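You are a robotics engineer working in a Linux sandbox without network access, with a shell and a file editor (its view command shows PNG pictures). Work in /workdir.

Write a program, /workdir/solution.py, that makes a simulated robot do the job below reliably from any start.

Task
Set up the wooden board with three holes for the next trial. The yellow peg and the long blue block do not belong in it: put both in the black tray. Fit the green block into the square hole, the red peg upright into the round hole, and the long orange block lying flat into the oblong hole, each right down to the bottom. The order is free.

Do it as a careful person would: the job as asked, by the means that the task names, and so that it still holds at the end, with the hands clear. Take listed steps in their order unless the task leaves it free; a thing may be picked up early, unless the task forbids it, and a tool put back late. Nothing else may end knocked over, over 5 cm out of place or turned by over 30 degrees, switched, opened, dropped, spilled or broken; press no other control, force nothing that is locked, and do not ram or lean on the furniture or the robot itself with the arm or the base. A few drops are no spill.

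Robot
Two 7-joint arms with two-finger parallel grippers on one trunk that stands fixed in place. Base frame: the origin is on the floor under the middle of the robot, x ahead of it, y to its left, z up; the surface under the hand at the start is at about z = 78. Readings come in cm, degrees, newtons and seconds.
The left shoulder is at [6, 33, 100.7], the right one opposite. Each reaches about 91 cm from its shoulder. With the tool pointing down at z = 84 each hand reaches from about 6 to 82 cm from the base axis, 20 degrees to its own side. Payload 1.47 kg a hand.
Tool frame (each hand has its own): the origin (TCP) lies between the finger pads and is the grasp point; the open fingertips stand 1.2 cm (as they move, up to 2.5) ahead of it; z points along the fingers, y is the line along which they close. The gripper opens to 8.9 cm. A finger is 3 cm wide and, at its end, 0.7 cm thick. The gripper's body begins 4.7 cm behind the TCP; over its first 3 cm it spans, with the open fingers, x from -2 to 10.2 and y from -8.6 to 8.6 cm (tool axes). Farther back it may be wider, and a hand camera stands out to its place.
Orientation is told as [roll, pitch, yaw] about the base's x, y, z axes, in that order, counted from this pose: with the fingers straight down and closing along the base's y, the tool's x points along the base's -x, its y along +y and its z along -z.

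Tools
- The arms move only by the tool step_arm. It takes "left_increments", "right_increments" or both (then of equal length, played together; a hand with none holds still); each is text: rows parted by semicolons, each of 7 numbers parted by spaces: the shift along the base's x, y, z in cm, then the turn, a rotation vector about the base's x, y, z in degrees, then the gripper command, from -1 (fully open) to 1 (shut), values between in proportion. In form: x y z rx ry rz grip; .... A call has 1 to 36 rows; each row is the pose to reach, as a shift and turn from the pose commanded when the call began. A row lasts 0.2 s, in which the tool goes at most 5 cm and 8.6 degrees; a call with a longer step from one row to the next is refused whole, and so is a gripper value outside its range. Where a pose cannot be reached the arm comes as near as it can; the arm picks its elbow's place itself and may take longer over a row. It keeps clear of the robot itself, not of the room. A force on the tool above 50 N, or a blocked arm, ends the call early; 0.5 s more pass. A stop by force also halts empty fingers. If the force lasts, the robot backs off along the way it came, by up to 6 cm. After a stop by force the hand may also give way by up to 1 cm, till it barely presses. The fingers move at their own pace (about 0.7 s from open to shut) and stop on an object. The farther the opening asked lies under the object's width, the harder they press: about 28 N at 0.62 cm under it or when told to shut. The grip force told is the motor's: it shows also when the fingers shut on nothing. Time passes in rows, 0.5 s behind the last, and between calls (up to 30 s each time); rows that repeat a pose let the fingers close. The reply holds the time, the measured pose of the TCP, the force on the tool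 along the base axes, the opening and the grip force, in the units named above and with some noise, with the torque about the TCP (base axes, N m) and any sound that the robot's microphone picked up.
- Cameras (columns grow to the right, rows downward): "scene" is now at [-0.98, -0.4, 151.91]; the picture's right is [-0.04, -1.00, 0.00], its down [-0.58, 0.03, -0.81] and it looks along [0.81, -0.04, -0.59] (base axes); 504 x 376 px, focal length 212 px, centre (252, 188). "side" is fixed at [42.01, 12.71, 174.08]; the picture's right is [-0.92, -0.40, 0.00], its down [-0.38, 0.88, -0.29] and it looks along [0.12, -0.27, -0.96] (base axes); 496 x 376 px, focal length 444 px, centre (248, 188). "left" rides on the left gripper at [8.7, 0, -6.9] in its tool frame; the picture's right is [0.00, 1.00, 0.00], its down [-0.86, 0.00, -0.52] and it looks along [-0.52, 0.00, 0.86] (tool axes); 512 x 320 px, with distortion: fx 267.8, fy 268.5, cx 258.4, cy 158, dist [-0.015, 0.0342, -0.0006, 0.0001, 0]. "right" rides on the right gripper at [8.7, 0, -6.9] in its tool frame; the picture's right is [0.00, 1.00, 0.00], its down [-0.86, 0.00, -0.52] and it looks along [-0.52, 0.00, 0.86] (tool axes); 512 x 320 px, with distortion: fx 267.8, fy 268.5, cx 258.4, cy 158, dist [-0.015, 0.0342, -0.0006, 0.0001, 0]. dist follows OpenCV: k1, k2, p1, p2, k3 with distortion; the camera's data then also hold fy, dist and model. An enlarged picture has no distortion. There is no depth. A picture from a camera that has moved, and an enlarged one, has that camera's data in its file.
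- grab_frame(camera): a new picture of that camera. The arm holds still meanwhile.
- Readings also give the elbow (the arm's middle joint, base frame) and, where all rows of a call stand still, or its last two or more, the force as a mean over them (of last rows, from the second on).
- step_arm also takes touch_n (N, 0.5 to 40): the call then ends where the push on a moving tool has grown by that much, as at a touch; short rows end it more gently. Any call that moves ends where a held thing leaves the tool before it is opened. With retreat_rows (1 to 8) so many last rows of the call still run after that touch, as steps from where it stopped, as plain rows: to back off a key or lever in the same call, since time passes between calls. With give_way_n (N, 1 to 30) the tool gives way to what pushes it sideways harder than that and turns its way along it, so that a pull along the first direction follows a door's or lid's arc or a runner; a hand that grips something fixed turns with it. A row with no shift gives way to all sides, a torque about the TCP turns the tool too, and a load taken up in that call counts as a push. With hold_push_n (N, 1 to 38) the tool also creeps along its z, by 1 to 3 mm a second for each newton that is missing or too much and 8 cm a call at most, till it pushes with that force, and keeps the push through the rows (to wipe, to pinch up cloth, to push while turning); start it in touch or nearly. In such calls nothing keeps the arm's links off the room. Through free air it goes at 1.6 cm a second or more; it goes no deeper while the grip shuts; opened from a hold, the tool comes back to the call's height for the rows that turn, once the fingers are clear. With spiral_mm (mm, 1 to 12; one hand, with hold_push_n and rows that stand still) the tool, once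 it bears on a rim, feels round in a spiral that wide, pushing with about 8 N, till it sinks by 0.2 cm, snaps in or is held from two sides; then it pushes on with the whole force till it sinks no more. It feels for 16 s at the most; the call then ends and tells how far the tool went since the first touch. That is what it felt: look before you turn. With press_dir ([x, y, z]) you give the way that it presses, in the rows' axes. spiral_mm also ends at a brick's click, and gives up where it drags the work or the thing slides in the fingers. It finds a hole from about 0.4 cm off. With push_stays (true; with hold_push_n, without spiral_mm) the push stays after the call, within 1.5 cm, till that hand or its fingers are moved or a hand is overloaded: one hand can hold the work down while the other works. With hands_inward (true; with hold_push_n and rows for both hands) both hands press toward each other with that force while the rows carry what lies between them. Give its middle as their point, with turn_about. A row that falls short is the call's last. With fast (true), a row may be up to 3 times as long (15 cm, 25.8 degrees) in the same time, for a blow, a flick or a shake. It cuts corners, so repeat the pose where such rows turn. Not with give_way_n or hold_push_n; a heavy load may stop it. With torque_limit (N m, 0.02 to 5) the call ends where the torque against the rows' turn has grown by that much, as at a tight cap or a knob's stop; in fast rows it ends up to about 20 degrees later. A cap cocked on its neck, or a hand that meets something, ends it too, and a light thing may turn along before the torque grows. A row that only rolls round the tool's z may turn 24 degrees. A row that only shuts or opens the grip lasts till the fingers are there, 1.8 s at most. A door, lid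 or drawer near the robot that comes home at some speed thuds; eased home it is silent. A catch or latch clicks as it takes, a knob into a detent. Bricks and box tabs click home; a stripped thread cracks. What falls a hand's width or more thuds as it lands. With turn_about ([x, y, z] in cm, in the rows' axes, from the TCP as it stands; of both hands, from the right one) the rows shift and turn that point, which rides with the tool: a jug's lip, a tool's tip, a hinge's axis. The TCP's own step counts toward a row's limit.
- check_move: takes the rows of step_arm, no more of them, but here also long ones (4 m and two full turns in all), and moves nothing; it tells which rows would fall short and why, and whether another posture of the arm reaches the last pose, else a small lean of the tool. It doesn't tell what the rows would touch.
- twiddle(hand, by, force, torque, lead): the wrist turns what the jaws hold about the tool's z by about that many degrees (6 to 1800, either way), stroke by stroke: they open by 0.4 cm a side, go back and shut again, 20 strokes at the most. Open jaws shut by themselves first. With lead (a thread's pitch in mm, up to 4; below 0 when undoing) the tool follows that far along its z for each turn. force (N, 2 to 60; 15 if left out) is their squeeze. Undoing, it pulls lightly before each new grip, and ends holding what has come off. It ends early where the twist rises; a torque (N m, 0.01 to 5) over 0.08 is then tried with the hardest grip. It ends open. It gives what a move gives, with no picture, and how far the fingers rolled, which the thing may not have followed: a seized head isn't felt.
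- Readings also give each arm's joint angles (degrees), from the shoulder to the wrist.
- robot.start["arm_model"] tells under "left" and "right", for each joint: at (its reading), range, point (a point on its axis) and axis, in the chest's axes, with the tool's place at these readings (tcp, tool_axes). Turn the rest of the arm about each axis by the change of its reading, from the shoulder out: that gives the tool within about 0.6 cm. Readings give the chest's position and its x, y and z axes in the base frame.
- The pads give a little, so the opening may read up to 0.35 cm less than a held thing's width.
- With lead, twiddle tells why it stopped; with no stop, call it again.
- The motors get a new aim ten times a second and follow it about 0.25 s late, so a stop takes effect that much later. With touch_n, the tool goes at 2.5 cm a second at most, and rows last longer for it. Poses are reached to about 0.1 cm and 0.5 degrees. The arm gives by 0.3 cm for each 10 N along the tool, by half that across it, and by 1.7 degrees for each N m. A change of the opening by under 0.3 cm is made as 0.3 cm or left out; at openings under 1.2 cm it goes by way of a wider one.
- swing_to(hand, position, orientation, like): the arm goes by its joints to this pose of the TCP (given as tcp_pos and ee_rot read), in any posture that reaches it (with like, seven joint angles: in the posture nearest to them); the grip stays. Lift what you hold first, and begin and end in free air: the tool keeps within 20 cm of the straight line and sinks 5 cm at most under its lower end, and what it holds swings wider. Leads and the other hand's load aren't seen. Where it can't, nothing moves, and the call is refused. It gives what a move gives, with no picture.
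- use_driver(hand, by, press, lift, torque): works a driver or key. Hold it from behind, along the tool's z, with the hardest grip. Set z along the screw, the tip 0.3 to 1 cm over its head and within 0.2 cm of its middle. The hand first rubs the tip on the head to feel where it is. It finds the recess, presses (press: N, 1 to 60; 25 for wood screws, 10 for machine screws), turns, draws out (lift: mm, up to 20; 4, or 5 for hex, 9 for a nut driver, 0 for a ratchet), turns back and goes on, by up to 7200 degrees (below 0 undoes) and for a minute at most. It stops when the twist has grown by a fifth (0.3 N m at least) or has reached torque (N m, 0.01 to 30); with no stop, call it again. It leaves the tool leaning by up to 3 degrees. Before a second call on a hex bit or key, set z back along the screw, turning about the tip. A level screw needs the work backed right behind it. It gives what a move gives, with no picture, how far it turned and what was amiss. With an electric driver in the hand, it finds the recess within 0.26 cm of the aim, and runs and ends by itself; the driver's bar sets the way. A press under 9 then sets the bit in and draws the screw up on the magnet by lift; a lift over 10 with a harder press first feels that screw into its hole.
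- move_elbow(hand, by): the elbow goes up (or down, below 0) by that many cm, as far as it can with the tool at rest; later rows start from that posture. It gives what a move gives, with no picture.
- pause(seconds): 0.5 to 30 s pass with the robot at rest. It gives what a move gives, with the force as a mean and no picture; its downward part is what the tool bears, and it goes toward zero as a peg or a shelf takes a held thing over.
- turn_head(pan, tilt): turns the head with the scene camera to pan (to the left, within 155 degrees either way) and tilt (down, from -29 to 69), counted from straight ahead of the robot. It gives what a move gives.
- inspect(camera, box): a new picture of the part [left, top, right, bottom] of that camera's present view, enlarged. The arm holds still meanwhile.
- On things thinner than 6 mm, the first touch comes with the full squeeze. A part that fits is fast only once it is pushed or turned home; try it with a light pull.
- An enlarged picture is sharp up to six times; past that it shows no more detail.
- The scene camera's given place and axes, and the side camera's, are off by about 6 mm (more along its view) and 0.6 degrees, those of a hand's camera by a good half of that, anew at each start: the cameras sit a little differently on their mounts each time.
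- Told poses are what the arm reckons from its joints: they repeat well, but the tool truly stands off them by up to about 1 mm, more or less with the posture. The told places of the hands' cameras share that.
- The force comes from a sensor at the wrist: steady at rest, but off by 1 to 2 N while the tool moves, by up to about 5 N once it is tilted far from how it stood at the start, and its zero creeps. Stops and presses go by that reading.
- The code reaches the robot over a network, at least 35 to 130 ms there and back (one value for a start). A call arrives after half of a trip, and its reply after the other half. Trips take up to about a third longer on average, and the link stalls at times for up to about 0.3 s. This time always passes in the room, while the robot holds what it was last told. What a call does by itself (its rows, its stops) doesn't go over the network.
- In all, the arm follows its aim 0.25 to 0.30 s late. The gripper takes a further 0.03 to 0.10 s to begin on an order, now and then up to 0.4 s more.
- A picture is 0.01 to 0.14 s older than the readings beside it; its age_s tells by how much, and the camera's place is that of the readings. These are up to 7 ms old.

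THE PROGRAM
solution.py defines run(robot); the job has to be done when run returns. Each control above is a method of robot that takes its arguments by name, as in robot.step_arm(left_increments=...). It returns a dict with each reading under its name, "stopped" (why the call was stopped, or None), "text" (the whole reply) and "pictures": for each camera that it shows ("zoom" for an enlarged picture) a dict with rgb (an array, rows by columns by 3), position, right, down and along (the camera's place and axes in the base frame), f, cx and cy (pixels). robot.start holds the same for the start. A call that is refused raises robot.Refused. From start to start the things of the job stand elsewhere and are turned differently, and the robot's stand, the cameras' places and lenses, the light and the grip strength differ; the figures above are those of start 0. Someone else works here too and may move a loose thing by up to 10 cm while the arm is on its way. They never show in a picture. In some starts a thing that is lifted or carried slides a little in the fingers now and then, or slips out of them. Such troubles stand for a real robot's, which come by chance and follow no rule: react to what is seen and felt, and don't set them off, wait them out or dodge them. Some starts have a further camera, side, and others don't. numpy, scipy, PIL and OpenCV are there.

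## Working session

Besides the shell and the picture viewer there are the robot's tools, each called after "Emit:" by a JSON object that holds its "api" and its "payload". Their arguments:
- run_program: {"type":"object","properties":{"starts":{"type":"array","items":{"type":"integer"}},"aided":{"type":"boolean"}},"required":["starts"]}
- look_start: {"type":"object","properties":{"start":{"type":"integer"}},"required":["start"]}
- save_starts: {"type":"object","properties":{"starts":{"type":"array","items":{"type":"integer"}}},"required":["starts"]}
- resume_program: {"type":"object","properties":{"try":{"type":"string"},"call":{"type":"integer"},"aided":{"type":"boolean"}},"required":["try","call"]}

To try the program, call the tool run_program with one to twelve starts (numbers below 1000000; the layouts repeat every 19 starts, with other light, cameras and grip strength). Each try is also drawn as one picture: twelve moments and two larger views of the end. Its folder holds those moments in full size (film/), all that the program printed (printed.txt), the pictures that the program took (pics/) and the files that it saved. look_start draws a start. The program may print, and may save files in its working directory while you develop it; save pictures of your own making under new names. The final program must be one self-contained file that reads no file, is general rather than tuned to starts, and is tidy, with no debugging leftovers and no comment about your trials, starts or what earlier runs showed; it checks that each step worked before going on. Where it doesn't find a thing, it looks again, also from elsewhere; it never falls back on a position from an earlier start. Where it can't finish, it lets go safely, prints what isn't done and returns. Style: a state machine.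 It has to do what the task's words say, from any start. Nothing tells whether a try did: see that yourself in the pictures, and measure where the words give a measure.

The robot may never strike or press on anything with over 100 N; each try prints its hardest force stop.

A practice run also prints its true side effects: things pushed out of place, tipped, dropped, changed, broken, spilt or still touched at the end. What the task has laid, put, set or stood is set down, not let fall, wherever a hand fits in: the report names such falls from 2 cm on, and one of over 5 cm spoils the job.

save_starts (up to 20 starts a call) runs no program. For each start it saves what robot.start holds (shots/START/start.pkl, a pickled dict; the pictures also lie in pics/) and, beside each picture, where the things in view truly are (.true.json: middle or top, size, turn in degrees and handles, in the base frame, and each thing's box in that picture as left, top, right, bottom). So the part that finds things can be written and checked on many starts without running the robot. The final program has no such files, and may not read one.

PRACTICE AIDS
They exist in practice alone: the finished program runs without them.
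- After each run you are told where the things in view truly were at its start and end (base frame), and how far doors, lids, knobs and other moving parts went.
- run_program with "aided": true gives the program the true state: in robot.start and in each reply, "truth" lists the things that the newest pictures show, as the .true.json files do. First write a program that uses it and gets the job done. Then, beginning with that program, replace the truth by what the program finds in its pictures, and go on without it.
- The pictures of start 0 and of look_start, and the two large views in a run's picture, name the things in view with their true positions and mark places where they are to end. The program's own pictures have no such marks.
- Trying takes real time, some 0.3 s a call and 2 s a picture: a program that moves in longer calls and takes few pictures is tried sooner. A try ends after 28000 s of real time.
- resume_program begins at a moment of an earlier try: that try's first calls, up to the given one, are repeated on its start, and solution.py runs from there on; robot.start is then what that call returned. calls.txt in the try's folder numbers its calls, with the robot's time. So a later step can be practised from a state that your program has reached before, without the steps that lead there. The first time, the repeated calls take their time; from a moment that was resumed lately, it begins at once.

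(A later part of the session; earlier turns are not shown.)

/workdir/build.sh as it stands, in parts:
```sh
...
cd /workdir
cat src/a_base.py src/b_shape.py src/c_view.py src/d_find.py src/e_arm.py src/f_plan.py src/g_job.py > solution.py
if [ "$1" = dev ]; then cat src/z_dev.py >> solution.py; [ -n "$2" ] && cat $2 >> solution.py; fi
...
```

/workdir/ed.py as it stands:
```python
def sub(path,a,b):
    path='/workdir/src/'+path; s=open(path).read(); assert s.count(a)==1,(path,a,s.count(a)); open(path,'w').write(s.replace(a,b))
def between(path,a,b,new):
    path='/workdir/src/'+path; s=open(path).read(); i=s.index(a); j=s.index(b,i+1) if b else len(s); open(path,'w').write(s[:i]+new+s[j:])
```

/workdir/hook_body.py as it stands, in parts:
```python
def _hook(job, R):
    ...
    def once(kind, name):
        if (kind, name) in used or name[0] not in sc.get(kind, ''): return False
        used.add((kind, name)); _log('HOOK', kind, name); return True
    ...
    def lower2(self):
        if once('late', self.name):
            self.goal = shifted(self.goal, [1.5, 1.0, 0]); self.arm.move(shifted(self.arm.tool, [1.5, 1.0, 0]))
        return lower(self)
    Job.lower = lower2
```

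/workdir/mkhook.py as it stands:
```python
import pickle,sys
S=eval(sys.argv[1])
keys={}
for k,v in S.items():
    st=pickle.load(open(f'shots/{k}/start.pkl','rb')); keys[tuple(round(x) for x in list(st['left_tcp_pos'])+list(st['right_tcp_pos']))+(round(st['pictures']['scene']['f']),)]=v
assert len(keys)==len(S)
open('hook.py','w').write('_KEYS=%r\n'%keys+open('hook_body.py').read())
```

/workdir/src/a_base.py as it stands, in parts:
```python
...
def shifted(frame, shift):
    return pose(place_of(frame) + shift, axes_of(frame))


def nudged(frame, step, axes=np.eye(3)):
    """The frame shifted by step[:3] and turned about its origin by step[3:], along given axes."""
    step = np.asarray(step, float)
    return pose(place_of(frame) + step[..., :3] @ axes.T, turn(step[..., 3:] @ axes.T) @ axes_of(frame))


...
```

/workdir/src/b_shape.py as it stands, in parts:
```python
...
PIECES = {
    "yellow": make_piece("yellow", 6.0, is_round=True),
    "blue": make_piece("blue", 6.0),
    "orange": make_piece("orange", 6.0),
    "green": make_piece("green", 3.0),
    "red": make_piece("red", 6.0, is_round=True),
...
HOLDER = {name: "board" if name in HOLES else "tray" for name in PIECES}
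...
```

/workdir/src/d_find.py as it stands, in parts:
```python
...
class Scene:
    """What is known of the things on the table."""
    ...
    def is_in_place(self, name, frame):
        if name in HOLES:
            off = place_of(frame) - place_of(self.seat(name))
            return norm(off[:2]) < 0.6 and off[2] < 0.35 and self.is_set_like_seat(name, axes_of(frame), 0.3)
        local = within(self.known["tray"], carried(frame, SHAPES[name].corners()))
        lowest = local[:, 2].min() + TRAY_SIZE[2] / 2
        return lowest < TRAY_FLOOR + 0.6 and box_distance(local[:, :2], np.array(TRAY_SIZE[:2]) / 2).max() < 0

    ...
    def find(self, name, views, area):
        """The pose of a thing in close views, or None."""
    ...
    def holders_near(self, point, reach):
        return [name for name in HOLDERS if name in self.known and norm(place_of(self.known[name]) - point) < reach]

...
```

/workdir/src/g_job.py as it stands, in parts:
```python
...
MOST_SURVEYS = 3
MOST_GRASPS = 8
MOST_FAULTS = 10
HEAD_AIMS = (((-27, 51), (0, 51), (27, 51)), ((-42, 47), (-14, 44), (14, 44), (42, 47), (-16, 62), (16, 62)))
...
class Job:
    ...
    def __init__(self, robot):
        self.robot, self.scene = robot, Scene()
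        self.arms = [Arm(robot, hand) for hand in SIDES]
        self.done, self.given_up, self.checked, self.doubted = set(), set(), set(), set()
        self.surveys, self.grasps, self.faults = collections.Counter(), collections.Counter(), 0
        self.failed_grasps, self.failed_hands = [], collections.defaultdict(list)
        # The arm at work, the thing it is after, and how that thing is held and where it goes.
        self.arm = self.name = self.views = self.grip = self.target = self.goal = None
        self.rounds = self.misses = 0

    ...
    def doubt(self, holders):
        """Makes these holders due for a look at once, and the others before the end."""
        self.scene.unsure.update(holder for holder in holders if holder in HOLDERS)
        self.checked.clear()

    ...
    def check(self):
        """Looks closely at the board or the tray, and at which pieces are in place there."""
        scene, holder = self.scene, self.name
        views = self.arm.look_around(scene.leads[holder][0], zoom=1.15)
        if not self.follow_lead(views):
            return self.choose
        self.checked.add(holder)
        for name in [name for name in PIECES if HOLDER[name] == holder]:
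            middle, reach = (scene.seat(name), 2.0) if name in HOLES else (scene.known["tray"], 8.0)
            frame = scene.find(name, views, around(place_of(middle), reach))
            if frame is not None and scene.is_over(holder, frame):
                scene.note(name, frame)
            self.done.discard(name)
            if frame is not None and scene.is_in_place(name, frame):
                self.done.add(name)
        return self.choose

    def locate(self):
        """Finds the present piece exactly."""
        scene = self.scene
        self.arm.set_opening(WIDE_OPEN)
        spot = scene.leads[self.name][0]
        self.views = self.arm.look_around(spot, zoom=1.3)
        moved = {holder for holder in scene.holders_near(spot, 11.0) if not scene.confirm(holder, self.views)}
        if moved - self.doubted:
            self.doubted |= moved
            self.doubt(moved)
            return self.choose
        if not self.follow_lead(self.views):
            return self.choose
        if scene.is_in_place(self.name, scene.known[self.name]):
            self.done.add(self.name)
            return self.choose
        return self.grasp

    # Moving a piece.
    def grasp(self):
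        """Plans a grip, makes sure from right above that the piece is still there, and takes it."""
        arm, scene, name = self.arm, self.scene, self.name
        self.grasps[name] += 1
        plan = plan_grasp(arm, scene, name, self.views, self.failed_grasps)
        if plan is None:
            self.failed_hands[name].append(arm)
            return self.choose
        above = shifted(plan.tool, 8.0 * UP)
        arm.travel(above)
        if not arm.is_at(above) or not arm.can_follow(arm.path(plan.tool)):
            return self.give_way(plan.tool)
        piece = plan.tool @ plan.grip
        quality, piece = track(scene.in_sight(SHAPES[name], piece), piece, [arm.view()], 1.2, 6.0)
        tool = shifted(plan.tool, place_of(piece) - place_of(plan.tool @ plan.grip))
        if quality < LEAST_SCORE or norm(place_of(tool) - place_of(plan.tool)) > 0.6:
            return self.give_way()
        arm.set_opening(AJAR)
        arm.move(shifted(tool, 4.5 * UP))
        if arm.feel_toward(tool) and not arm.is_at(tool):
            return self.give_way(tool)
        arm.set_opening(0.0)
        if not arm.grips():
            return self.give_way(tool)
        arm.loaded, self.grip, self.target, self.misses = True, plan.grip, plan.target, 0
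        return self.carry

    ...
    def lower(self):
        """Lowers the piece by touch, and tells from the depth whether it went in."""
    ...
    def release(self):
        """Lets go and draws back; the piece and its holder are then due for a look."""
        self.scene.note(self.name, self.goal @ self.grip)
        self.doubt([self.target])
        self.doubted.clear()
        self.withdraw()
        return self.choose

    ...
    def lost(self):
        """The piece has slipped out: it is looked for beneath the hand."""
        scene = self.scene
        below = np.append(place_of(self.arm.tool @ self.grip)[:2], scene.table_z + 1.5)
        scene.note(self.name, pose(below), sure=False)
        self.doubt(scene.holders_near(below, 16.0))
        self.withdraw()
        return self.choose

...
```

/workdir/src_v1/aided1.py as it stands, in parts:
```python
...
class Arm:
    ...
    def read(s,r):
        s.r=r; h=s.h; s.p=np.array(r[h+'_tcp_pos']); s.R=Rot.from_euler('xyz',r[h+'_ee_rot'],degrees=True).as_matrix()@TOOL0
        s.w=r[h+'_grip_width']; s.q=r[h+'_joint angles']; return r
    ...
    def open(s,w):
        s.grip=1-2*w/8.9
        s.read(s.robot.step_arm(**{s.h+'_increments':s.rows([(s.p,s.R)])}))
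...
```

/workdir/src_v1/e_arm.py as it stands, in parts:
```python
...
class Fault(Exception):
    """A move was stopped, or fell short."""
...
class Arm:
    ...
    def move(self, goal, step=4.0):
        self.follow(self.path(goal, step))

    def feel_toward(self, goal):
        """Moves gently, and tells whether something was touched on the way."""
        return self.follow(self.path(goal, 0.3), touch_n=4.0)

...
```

```bash
cd /workdir && cat > e3.py <<'E'
from ed import *
sub('g_job.py','''            self.done.discard(name)
            if frame is not None and scene.is_in_place(name, frame):
                self.done.add(name)
        return self.choose
''','''            self.judge(name, frame)
        return self.choose

    def judge(self, name, frame):
        """Counts a piece as done if it is seen in its place, unless it fell there and is to be set down anew."""
        self.done.discard(name)
        if frame is not None and self.scene.is_in_place(name, frame) and self.retakes[name] <= 0:
            self.done.add(name)
''')
sub('g_job.py','''        if scene.is_in_place(self.name, scene.known[self.name]):
            self.done.add(self.name)
            return self.choose
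        return self.grasp
''','''        self.judge(self.name, scene.known[self.name])
        return self.choose if self.name in self.done else self.grasp
''')
sub('g_job.py','''        self.surveys, self.grasps, self.faults = collections.Counter(), collections.Counter(), 0
''','''        self.surveys, self.grasps, self.retakes = (collections.Counter() for _ in range(3))
''')
sub('g_job.py','self.rounds = self.misses = 0','self.rounds = self.misses = self.faults = 0')
sub('g_job.py','''        self.grasps[name] += 1
''','''        self.grasps[name] += 1
        self.retakes[name] -= 1
''')
sub('g_job.py','''        self.doubted.clear()
''','''        self.doubted.clear()
        self.retakes[self.name] = 0
''')
sub('g_job.py','''        self.doubt(scene.holders_near(below, 16.0))
''','''        self.doubt(scene.holders_near(below, 16.0))
        self.retakes[self.name] = MOST_RETAKES if HOLDER[self.name] == "tray" else 0
''')
sub('g_job.py','MOST_GRASPS = 8\n','MOST_GRASPS = 10\nMOST_RETAKES = 4\n')
E
python e3.py
python - <<'E'
s=open('/workdir/hook_body.py').read()
s=s.replace('''        return lower(self)
''','''        for kind, d, a in (('rim1', [0.45, 0.0, 0], 0), ('rim2', [0.3, -0.9, 0], 0), ('rim3', [0.2, 0.1, 0], 14)):
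            if self.target == 'board' and once(kind, self.name):
                self.goal = nudged(self.goal, d + [0, 0, a]); self.arm.move(nudged(self.arm.tool, d + [0, 0, a]))
                self.arm.feel_toward(self.goal); return self.release
        if self.target == 'board' and self.name[0] in sc.get('stuck', '') and self.grasps[self.name] == 1:
            self.goal = shifted(self.goal, [1.5, 0.5, 0]); self.arm.move(shifted(self.arm.tool, [1.5, 0.5, 0]))
        if once('fault', self.name): raise Fault('injected')
        if once('fault2', self.name): raise Fault('injected')
        return lower(self)
''')
s+='''    find = Scene.find; cnt = collections.Counter()
    def find2(self, name, views, area):
        if name[0] in sc.get('blind', '') and name in PIECES and job.name == name and job.surveys[name] < 3: return None
        return find(self, name, views, area)
    Scene.find = find2
'''
open('/workdir/hook_body.py','w').write(s)
E
python mkhook.py "{1:{'drop1':'yb','rim1':'ogr'},5:{'drop8':'ybogr'},9:{'drop25':'yb','rim2':'ogr'},12:{'drop1':'b','rim3':'og','fault':'yr','fault2':'r'},13:{'stuck':'or'},14:{'blind':'g'}}" && ./build.sh dev hook.py
```

```text
1678 solution.py
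```

Emit:
{"api": "run_program", "payload": {"starts": [1,5,9,12,13,14], "aided": true}}

```text
start 1: the program ran to its end; ended at 574 s after 349 calls; force stops 0; side effects: none; picture: runs/009_start1/film.png
truly, at the start (base frame, cm): round peg middle [50.0, 13.3, 81.8], turned 180.0 degrees; tray top [67.5, 17.6, 78.4], turned 20.0 degrees; long blue block middle [50.0, 1.2, 81.8], turned 180.0 degrees; green block middle [65.4, -37.4, 79.5], turned 42.0 degrees; square hole top [50.0, 13.3, 78.8], turned 180.0 degrees; round peg middle [69.9, 30.1, 81.0], turned -108.0 degrees; round hole top [50.0, 8.0, 78.8], turned 180.0 degrees; long orange block middle [56.5, -12.6, 79.5], turned 35.0 degrees; oblong hole top [50.0, 1.2, 78.8], turned 180.0 degrees; fitting board middle [50.0, 6.5, 79.3], turned 180.0 degrees; block scale tare button middle [49.9, 46.5, 79.9], slid to -0.0 (shut 0.0, open 0.2); sorting tray middle [67.5, 17.6, 79.6], turned 20.0 degrees; long red block middle [60.2, -23.9, 79.5], turned 180.0 degrees; long red block middle [60.2, -33.9, 79.5], turned -179.0 degrees
truly, at the end (base frame, cm): round peg middle [64.0, 17.3, 81.4], turned -177.0 degrees; tray top [67.5, 17.6, 78.4], turned 20.0 degrees; long blue block middle [71.4, 17.8, 81.4], turned -175.0 degrees; green block middle [49.9, 13.3, 80.3], turned 90.0 degrees; square hole top [50.0, 13.3, 78.8], turned -180.0 degrees; round peg middle [50.0, 8.0, 81.8], turned -113.0 degrees; round hole top [50.0, 8.0, 78.8], turned -180.0 degrees; long orange block middle [50.0, 1.2, 81.0], turned 0.0 degrees; oblong hole top [50.0, 1.2, 78.8], turned -180.0 degrees; scale power button middle [49.9, 57.5, 80.1], slid to -0.0 (shut 0.0, open 0.2); block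 scale tare button middle [49.9, 46.5, 79.9], slid to -0.0 (shut 0.0, open 0.2); block scale middle [58.5, 52.0, 78.9], turned -90.0 degrees; long red block middle [60.2, -33.9, 79.5], turned -179.0 degrees
truly, parts that move: block scale tare button slides from 0 (shut) to 2 (open) mm: -0 at the start, -0 to -0 on the way, -0 at the end; scale power button slides from 0 (shut) to 2 (open) mm: -0 at the start, -0 to -0 on the way, -0 at the end; timer reset button slides from 0 (shut) to 3 (open) mm: -0 at the start, -0 to -0 on the way, -0 at the end; timer stop button slides from 0 (shut) to 3 (open) mm: -0 at the start, -0 to -0 on the way, -0 at the end; timer start button slides from 0 (shut) to 3 (open) mm: -0 at the start, -0 to -0 on the way, -0 at the end; block box lid turns from 0 (shut) to 104 (open) degrees: -0 at the start, -0 to -0 on the way, -0 at the end
Not done: orange block into the oblong hole.

start 5: the program ran to its end; ended at 506 s after 332 calls; force stops 0; side effects: none; picture: runs/009_start5/film.png
truly, at the start (base frame, cm): round peg middle [50.0, 11.6, 81.8], turned 180.0 degrees; tray top [66.8, 12.2, 78.4], turned -10.0 degrees; long blue block middle [50.0, -0.5, 81.8], turned 180.0 degrees; green block middle [78.0, -33.9, 79.5], turned 137.0 degrees; square hole top [50.0, 11.6, 78.8], turned 180.0 degrees; round peg middle [69.7, 25.7, 81.0], turned 158.0 degrees; round hole top [50.0, 6.3, 78.8], turned 180.0 degrees; long orange block middle [58.8, -18.2, 79.5], turned -106.0 degrees; oblong hole top [50.0, -0.5, 78.8], turned 180.0 degrees; long red block middle [60.2, -25.6, 79.5], turned 180.0 degrees; fitting board middle [50.0, 4.8, 79.3], turned 180.0 degrees; long red block middle [60.2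, -35.6, 79.5], turned -179.0 degrees; purple block middle [70.2, -25.1, 79.5], turned 178.0 degrees; block scale tare button middle [49.9, 46.5, 79.9], slid to -0.0 (shut 0.0, open 0.2); sorting tray middle [66.8, 12.2, 79.6], turned -10.0 degrees; purple block middle [80.0, -24.8, 79.5], turned 179.0 degrees
truly, at the end (base frame, cm): round peg middle [63.3, 12.9, 79.9], turned -174.0 degrees; tray top [66.9, 12.2, 78.4], turned -10.0 degrees; long blue block middle [70.7, 12.5, 81.4], turned -175.0 degrees; green block middle [49.8, 11.4, 80.3], turned 5.0 degrees; square hole top [50.0, 11.6, 78.8], turned -180.0 degrees; round peg middle [49.9, 6.2, 81.8], turned 156.0 degrees; round hole top [50.0, 6.3, 78.8], turned -180.0 degrees; long orange block middle [49.9, -0.6, 80.3], turned 1.0 degrees; oblong hole top [50.0, -0.5, 78.8], turned -180.0 degrees; block scale tare button middle [49.9, 46.5, 79.9], slid to -0.0 (shut 0.0, open 0.2); block scale middle [58.5, 52.0, 78.9], turned -90.0 degrees; long red block middle [60.2, -35.6, 79.5], turned -179.0 degrees
truly, parts that move: block scale tare button slides from 0 (shut) to 2 (open) mm: -0 at the start, -0 to -0 on the way, -0 at the end; scale power button slides from 0 (shut) to 2 (open) mm: -0 at the start, -0 to -0 on the way, -0 at the end; block box lid turns from 0 (shut) to 104 (open) degrees: -0 at the start, -0 to -0 on the way, -0 at the end
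All five pieces are in place.

start 9: the program ran to its end; ended at 525 s after 327 calls; force stops 0; side effects: none; picture: runs/009_start9/film.png
truly, at the start (base frame, cm): round peg middle [50.0, 2.7, 81.8], turned -180.0 degrees; tray top [66.1, 4.2, 78.4], turned -65.0 degrees; long blue block middle [50.0, -9.4, 81.8], turned -180.0 degrees; green block middle [65.5, -40.9, 79.5], turned -160.0 degrees; square hole top [50.0, 2.7, 78.8], turned -180.0 degrees; round peg middle [73.3, 17.6, 81.0], turned 57.0 degrees; round hole top [50.0, -2.6, 78.8], turned -180.0 degrees; long orange block middle [63.6, -21.2, 79.5], turned 148.0 degrees; oblong hole top [50.0, -9.4, 78.8], turned -180.0 degrees; fitting board middle [50.0, -4.1, 79.3], turned -180.0 degrees; block scale tare button middle [49.9, 36.5, 79.9], slid to -0.0 (shut 0.0, open 0.2); sorting tray middle [66.1, 4.2, 79.6], turned -65.0 degrees; block scale middle [58.5, 42.0, 78.9], turned -90.0 degrees; scale power button middle [49.9, 47.5, 80.1], slid to -0.0 (shut 0.0, open 0.2); long red block middle [60.2, -34.5, 79.5], turned -180.0 degrees
truly, at the end (base frame, cm): round peg middle [63.7, 7.1, 81.4], turned 170.0 degrees; tray top [66.1, 4.2, 78.4], turned -65.0 degrees; long blue block middle [66.9, 0.5, 81.4], turned 175.0 degrees; green block middle [50.1, 2.7, 80.3], turned -180.0 degrees; square hole top [50.0, 2.7, 78.8], turned 180.0 degrees; round peg middle [50.0, -2.5, 81.8], turned 46.0 degrees; round hole top [50.0, -2.6, 78.8], turned 180.0 degrees; long orange block middle [50.0, -9.2, 80.3], turned 180.0 degrees; oblong hole top [50.0, -9.4, 78.8], turned 180.0 degrees; scale power button middle [49.9, 47.5, 80.1], slid to -0.0 (shut 0.0, open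 0.2); block scale tare button middle [49.9, 36.5, 79.9], slid to -0.0 (shut 0.0, open 0.2); long red block middle [60.2, -44.5, 79.5], turned -179.0 degrees; block scale middle [58.5, 42.0, 78.9], turned -90.0 degrees; orange block middle [70.0, -53.7, 79.5], turned -179.0 degrees; long red block middle [60.2, -34.5, 79.5], turned -180.0 degrees
truly, parts that move: block scale tare button slides from 0 (shut) to 2 (open) mm: -0 at the start, -0 to -0 on the way, -0 at the end; scale power button slides from 0 (shut) to 2 (open) mm: -0 at the start, -0 to -0 on the way, -0 at the end; timer reset button slides from 0 (shut) to 3 (open) mm: -0 at the start, -0 to -0 on the way, -0 at the end; timer stop button slides from 0 (shut) to 3 (open) mm: -0 at the start, -0 to -0 on the way, -0 at the end; block box lid turns from 0 (shut) to 104 (open) degrees: -0 at the start, -0 to -0 on the way, -0 at the end; timer start button slides from 0 (shut) to 3 (open) mm: -0 at the start, -0 to -0 on the way, -0 at the end
All five pieces are in place.

start 12: the program ran to its end; ended at 520 s after 333 calls; force stops 0; side effects: none; picture: runs/009_start12/film.png
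truly, at the start (base frame, cm): round peg middle [50.0, -1.9, 81.8], turned 180.0 degrees; tray top [67.6, -16.7, 78.4], turned 110.0 degrees; long blue block middle [50.0, -14.0, 81.8], turned 180.0 degrees; green block middle [65.2, -42.3, 79.5], turned -119.0 degrees; square hole top [50.0, -1.9, 78.8], turned 180.0 degrees; round peg middle [71.8, 3.6, 81.0], turned 32.0 degrees; round hole top [50.0, -7.2, 78.8], turned 180.0 degrees; long orange block middle [52.2, -26.3, 79.5], turned 14.0 degrees; oblong hole top [50.0, -14.0, 78.8], turned 180.0 degrees; fitting board middle [50.0, -8.7, 79.3], turned 180.0 degrees; block scale tare button middle [49.9, 31.5, 79.9], slid to -0.0 (shut 0.0, open 0.2); long red block middle [60.2, -39.1, 79.5], turned 180.0 degrees; block scale middle [58.5, 37.0, 78.9], turned -90.0 degrees; scale power button middle [49.9, 42.5, 80.1], slid to -0.0 (shut 0.0, open 0.2); long red block middle [60.2, -49.1, 79.5], turned -179.0 degrees
truly, at the end (base frame, cm): round peg middle [66.4, -13.3, 81.4], turned -172.0 degrees; tray top [67.6, -16.7, 78.4], turned 110.0 degrees; long blue block middle [68.0, -20.5, 81.4], turned -175.0 degrees; green block middle [49.9, -1.9, 80.3], turned -91.0 degrees; square hole top [50.1, -1.9, 78.8], turned 180.0 degrees; round peg middle [50.1, -7.2, 81.8], turned 33.0 degrees; round hole top [50.1, -7.2, 78.8], turned 180.0 degrees; long orange block middle [50.0, -14.0, 80.3], turned -1.0 degrees; oblong hole top [50.1, -14.0, 78.8], turned 180.0 degrees; scale power button middle [49.9, 42.5, 80.1], slid to -0.0 (shut 0.0, open 0.2); long red block middle [60.2, -49.1, 79.5], turned -179.0 degrees; long red block middle [60.2, -39.1, 79.5], turned 180.0 degrees; block scale tare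 button middle [49.9, 31.5, 79.9], slid to -0.0 (shut 0.0, open 0.2); block scale middle [58.5, 37.0, 78.9], turned -90.0 degrees; orange block middle [70.0, -58.3, 79.5], turned -179.0 degrees
truly, parts that move: block scale tare button slides from 0 (shut) to 2 (open) mm: -0 at the start, -0 to -0 on the way, -0 at the end; scale power button slides from 0 (shut) to 2 (open) mm: -0 at the start, -0 to -0 on the way, -0 at the end; block box lid turns from 0 (shut) to 104 (open) degrees: -0 at the start, -0 to -0 on the way, -0 at the end; timer reset button slides from 0 (shut) to 3 (open) mm: -0 at the start, -0 to -0 on the way, -0 at the end; timer stop button slides from 0 (shut) to 3 (open) mm: -0 at the start, -0 to -0 on the way, -0 at the end; timer start button slides from 0 (shut) to 3 (open) mm: -0 at the start, -0 to -0 on the way, -0 at the end
All five pieces are in place.

start 13: the program ran to its end; ended at 531 s after 285 calls; force stops 0; side effects: none; picture: runs/009_start13/film.png
truly, at the start (base frame, cm): round peg middle [50.0, -3.7, 81.8], turned 180.0 degrees; tray top [68.7, -4.4, 78.4], turned 121.0 degrees; long blue block middle [50.0, -15.8, 81.8], turned 180.0 degrees; green block middle [73.7, -49.8, 79.5], turned -14.0 degrees; square hole top [50.0, -3.7, 78.8], turned 180.0 degrees; round peg middle [67.6, 19.0, 81.0], turned 172.0 degrees; round hole top [50.0, -9.0, 78.8], turned 180.0 degrees; long orange block middle [63.2, -23.0, 79.5], turned -145.0 degrees; oblong hole top [50.0, -15.8, 78.8], turned 180.0 degrees; fitting board middle [50.0, -10.5, 79.3], turned 180.0 degrees; block scale tare button middle [49.9, 36.5, 79.9], slid to -0.0 (shut 0.0, open 0.2); sorting tray middle [68.7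, -4.4, 79.6], turned 121.0 degrees; long red block middle [60.2, -40.9, 79.5], turned 180.0 degrees; block scale middle [58.5, 42.0, 78.9], turned -90.0 degrees
truly, at the end (base frame, cm): round peg middle [66.0, -2.1, 81.4], turned -179.0 degrees; tray top [68.7, -4.4, 78.4], turned 121.0 degrees; long blue block middle [69.9, -8.0, 81.4], turned -179.0 degrees; green block middle [50.1, -2.8, 80.3], turned -1.0 degrees; square hole top [49.9, -2.8, 78.8], turned 179.0 degrees; round peg middle [49.8, -8.1, 81.8], turned 172.0 degrees; round hole top [49.8, -8.1, 78.8], turned 179.0 degrees; long orange block middle [49.7, -15.0, 80.3], turned -1.0 degrees; oblong hole top [49.7, -14.9, 78.8], turned 179.0 degrees; long red block middle [60.2, -50.9, 79.5], turned -179.0 degrees; block scale tare button middle [49.9, 36.5, 79.9], slid to -0.0 (shut 0.0, open 0.2); block scale middle [58.5, 42.0, 78.9], turned -90.0 degrees; long red block middle [60.2, -40.9, 79.5], turned 180.0 degrees; orange block middle [70.0, -60.1, 79.5], turned -179.0 degrees
truly, parts that move: block scale tare button slides from 0 (shut) to 2 (open) mm: -0 at the start, -0 to -0 on the way, -0 at the end; scale power button slides from 0 (shut) to 2 (open) mm: -0 at the start, -0 to -0 on the way, -0 at the end; timer reset button slides from 0 (shut) to 3 (open) mm: -0 at the start, -0 to -0 on the way, -0 at the end; timer stop button slides from 0 (shut) to 3 (open) mm: -0 at the start, -0 to -0 on the way, -0 at the end; block box lid turns from 0 (shut) to 104 (open) degrees: -0 at the start, -0 to -0 on the way, -0 at the end; timer start button slides from 0 (shut) to 3 (open) mm: -0 at the start, -0 to -0 on the way, -0 at the end
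All five pieces are in place.

start 14: the program ran to its end; ended at 388 s after 233 calls; force stops 0; side effects: none; picture: runs/009_start14/film.png
truly, at the start (base frame, cm): round peg middle [37.0, 16.8, 81.8], turned 180.0 degrees; tray top [68.8, 4.3, 78.4], turned -37.0 degrees; long blue block middle [37.0, 4.7, 81.8], turned 180.0 degrees; green block middle [65.4, -27.1, 79.5], turned 98.0 degrees; square hole top [37.0, 16.8, 78.8], turned 180.0 degrees; round peg middle [64.6, 36.3, 81.0], turned 10.0 degrees; round hole top [37.0, 11.5, 78.8], turned 180.0 degrees; long orange block middle [44.8, -0.2, 79.5], turned 26.0 degrees; oblong hole top [37.0, 4.7, 78.8], turned 180.0 degrees; long red block middle [47.2, -20.4, 79.5], turned 180.0 degrees; fitting board middle [37.0, 10.0, 79.3], turned 180.0 degrees; purple block middle [57.2, -19.9, 79.5], turned 178.0 degrees; long red block middle [47.2, -30.4, 79.5], turned -179.0 degrees; purple block middle [67.0, -19.6, 79.5], turned 179.0 degrees; sorting tray middle [68.8, 4.3, 79.6], turned -37.0 degrees; block scale tare button middle [54.9, 46.5, 79.9], slid to -0.0 (shut 0.0, open 0.2)
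truly, at the end (base frame, cm): round peg middle [65.2, 5.9, 81.4], turned -174.0 degrees; tray top [68.8, 4.3, 78.4], turned -37.0 degrees; long blue block middle [71.1, 1.2, 81.4], turned 173.0 degrees; green block middle [36.9, 16.8, 80.3], turned 90.0 degrees; square hole top [37.0, 16.8, 78.8], turned 180.0 degrees; round peg middle [37.0, 11.6, 81.8], turned 10.0 degrees; round hole top [37.0, 11.5, 78.8], turned 180.0 degrees; long orange block middle [36.9, 4.7, 80.3], turned 0.0 degrees; oblong hole top [37.0, 4.7, 78.8], turned 180.0 degrees; scale power button middle [54.9, 57.5, 80.1], slid to -0.0 (shut 0.0, open 0.2); block scale tare button middle [54.9, 46.5, 79.9], slid to -0.0 (shut 0.0, open 0.2); block scale middle [63.5, 52.0, 78.9], turned -90.0 degrees; orange block middle [57.0, -39.6, 79.5], turned -179.0 degrees; long red block middle [47.2, -30.4, 79.5], turned -179.0 degrees
truly, parts that move: block scale tare button slides from 0 (shut) to 2 (open) mm: -0 at the start, -0 to -0 on the way, -0 at the end; scale power button slides from 0 (shut) to 2 (open) mm: -0 at the start, -0 to -0 on the way, -0 at the end; block box lid turns from 0 (shut) to 104 (open) degrees: -0 at the start, -0 to -0 on the way, -0 at the end
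All five pieces are in place.
```

```bash
cd /workdir; python lg.py '009*'; grep -A34 "HOOK rim1 orange" runs/009_start1/log.txt | cut -c1-200
```

```text
009_start1 **SURVEY@#0 |Yl y.80 p0/2.8 <<drop1 yellow>> **EXC Slip **LOST@#45 |Yl y.86 p0/2.8 s0.08 |Bl b.85 p0/2.8 <<drop1 blue>> **EXC Slip **LOST@#98 |Bl b.72 p0/2.8 s0.01 |Or o.83 p0/2.2 <<rim1 orange>> |Or o.88 **noplan |Ol o.89 **noplan |Ol o.89 **noplan |Or o.90 **noplan |Or o.88 **noplan |Ol o.89 **noplan |Ol o.89 **noplan |Or o.89 **noplan |Or o.89 **noplan |Gr g.88 p0/2.2 <<rim1 green>> |Gl g.82 p-15/2.9 slid(0.0,0.2,6) s0.14 |Rl r.72 p0/2.8 <<rim1 red>> |Rl r.84 p16/2.7 s0.09 END 574
009_start12 **SURVEY@#0 |Yr y.78 p0/2.8 h.59 <<fault yellow>> **RECOVER@#45 **SET_ASIDE@#45 h.52 s0.06 |Yr y.62 p0/2.8 slid(-0.0,0.7,-0) s0.11 |Br b.78 p0/2.8 <<drop1 blue>> **EXC Slip **LOST@#102 |Br b.74 p0/2.8 s0.08 |Or o.85 p0/2.2 <<rim3 orange>> |Or o.81 p0/2.2 s0.58 |Gr g.84 p0/2.2 <<rim3 green>> |Gr g.78 p0/2.2 s0.49 |Rr r.64 p16/2.7 <<fault red>> **RECOVER@#265 **SET_ASIDE@#265 <<fault2 red>> **RECOVER@#268 |Rl r.64 p0/2.8 s-0.02 END 520
009_start13 **SURVEY@#0 |Yr y.74 p0/2.8 s0.11 |Br b.74 p0/2.8 s0.06 |Or o.71 p0/2.2 s1.90 **spiral clock: s1.86 **unconf-wood **REFIND@#109 **spiral clock: s1.80 **SET_ASIDE@#120 s0.03 |Ol o.87 p0/2.2 s0.61 |Gr g.86 p8/2.2 s0.70 |Rl r.69 p0/2.8 s1.81 **spiral clock: s1.82 **spiral clock: s1.80 **SET_ASIDE@#236 s-0.04 |Rl r.68 p0/2.8 s-0.01 END 531
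009_start14 **SURVEY@#0 |Yl y.66 p0/2.8 s0.18 |Bl b.87 p16/2.7 s-0.26 |Ol o.86 p0/2.2 s0.15 |Gr **SURVEY@#129 |Gr **SURVEY@#141 |Gr **SURVEY@#159 |Gr g.86 p0/2.2 s0.48 |Rl r.73 p0/2.8 s-0.02 END 388
009_start5 **SURVEY@#0 |Yl y.83 p0/2.8 <<drop8 yellow>> **EXC Slip **LOST@#45 |Yl y.89 p0/1.8 s0.08 |Bl b.86 p0/2.8 <<drop8 blue>> **EXC Slip **LOST@#104 y.55 |Bl b.81 p0/3.2 s-0.00 |Or o.76 p0/2.2 <<drop8 orange>> **EXC Slip **LOST@#172 |Or o.87 p0/2.2 s0.55 |Gr g.76 p16/2.6 <<drop8 green>> **EXC Slip **LOST@#224 |Gl g.86 p32/2.9 s1.06 |Rl r.71 p0/2.8 <<drop8 red>> **EXC Slip **LOST@#283 |Rl r.87 p-15/1.4 s0.62 END 506
009_start9 **SURVEY@#0 |Yl y.79 p0/2.8 <<drop25 yellow>> **EXC Slip **LOST@#60 |Yl y.77 p0/2.8 s-0.04 |Bl b.83 p8/2.8 <<drop25 blue>> **EXC Slip **LOST@#119 |Bl b.89 p8/2.8 s-0.01 |Or o.79 p0/2.2 <<rim2 orange>> |Or o.87 p0/2.2 s0.54 |Gr g.87 p0/2.2 <<rim2 green>> |Gr g.85 p0/2.2 s0.49 |Rl r.73 p8/2.8 <<rim2 red>> g.40 |Rl r.84 p16/2.7 h.59 s0.03 END 525
HOOK rim1 orange
    stop#168 stopped in row 10 (right hand): the force on the t [50.41, 2.73, 84.47] [-0.2, 0.1, 0.4]
[262s #168 p41] release orange right 
[265s #171 p41] check board right 
    find board 0.81 [49.92  6.53 79.43] yaw -179.8 zz 1.00 | err [-0.08  0.03  0.13] dyaw 0.2 tilt 0
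    search_tilted [0.79, 0.79, 0.79, 0.79, 0.79, 0.79]
    find orange 0.86 [49.9   1.2  81.11] yaw -178.9 zz -0.02 | err [-0.1   0.    0.11] dyaw 1.1 tilt 45
    find green None
    find red None
    done ['blue', 'yellow']
[270s #177 p43] locate orange right 
    is_confirmed True wood 0.92 [49.91  6.56 79.43] yaw -179.8 zz 1.00 | err [-0.09  0.06  0.13] dyaw 0.2 tilt 0
    search_tilted [0.83, 0.83, 0.83, 0.83, 0.83, 0.49]
    find orange 0.88 [49.9   1.26 81.15] yaw -179.8 zz -0.00 | err [-0.1   0.06  0.15] dyaw 0.2 tilt 45
    done ['blue', 'yellow']
[281s #183 p45] grasp orange right 
    plan_grasp None
[288s #184 p45] locate orange left 
    is_confirmed True wood 0.91 [50.08  6.52 79.43] yaw -180.0 zz 1.00 | err [0.08 0.02 0.13] dyaw 0.0 tilt 0
    search_tilted [0.86, 0.86, 0.86, 0.86, 0.86, 0.86]
    find orange 0.89 [50.05  1.23 81.15] yaw 0.4 zz -0.01 | err [0.05 0.03 0.15] dyaw 0.4 tilt 45
    done ['blue', 'yellow']
[296s #189 p47] grasp orange left 
    plan_grasp None
[296s #189 p47] locate orange left 
    is_confirmed True wood 0.91 [50.06  6.54 79.43] yaw -180.0 zz 1.00 | err [0.06 0.04 0.13] dyaw 0.0 tilt 0
    search_tilted [0.86, 0.86, 0.86, 0.86, 0.86, 0.86]
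    find orange 0.89 [50.02  1.26 81.11] yaw 0.6 zz -0.01 | err [0.02 0.06 0.11] dyaw 0.6 tilt 45
    done ['blue', 'yellow']
[305s #195 p49] grasp orange left 
    plan_grasp None
[312s #196 p49] locate orange right 
    is_confirmed True wood 0.91 [49.93  6.54 79.43] yaw -179.9 zz 1.00 | err [-0.07  0.04  0.13] dyaw 0.1 tilt 0
    search_tilted [0.85, 0.85, 0.85, 0.85, 0.85, 0.32]
    find orange 0.90 [49.9   1.23 81.1 ] yaw -0.1 zz 0.00 | err [-0.1   0.03  0.1 ] dyaw -0.1 tilt 45
```

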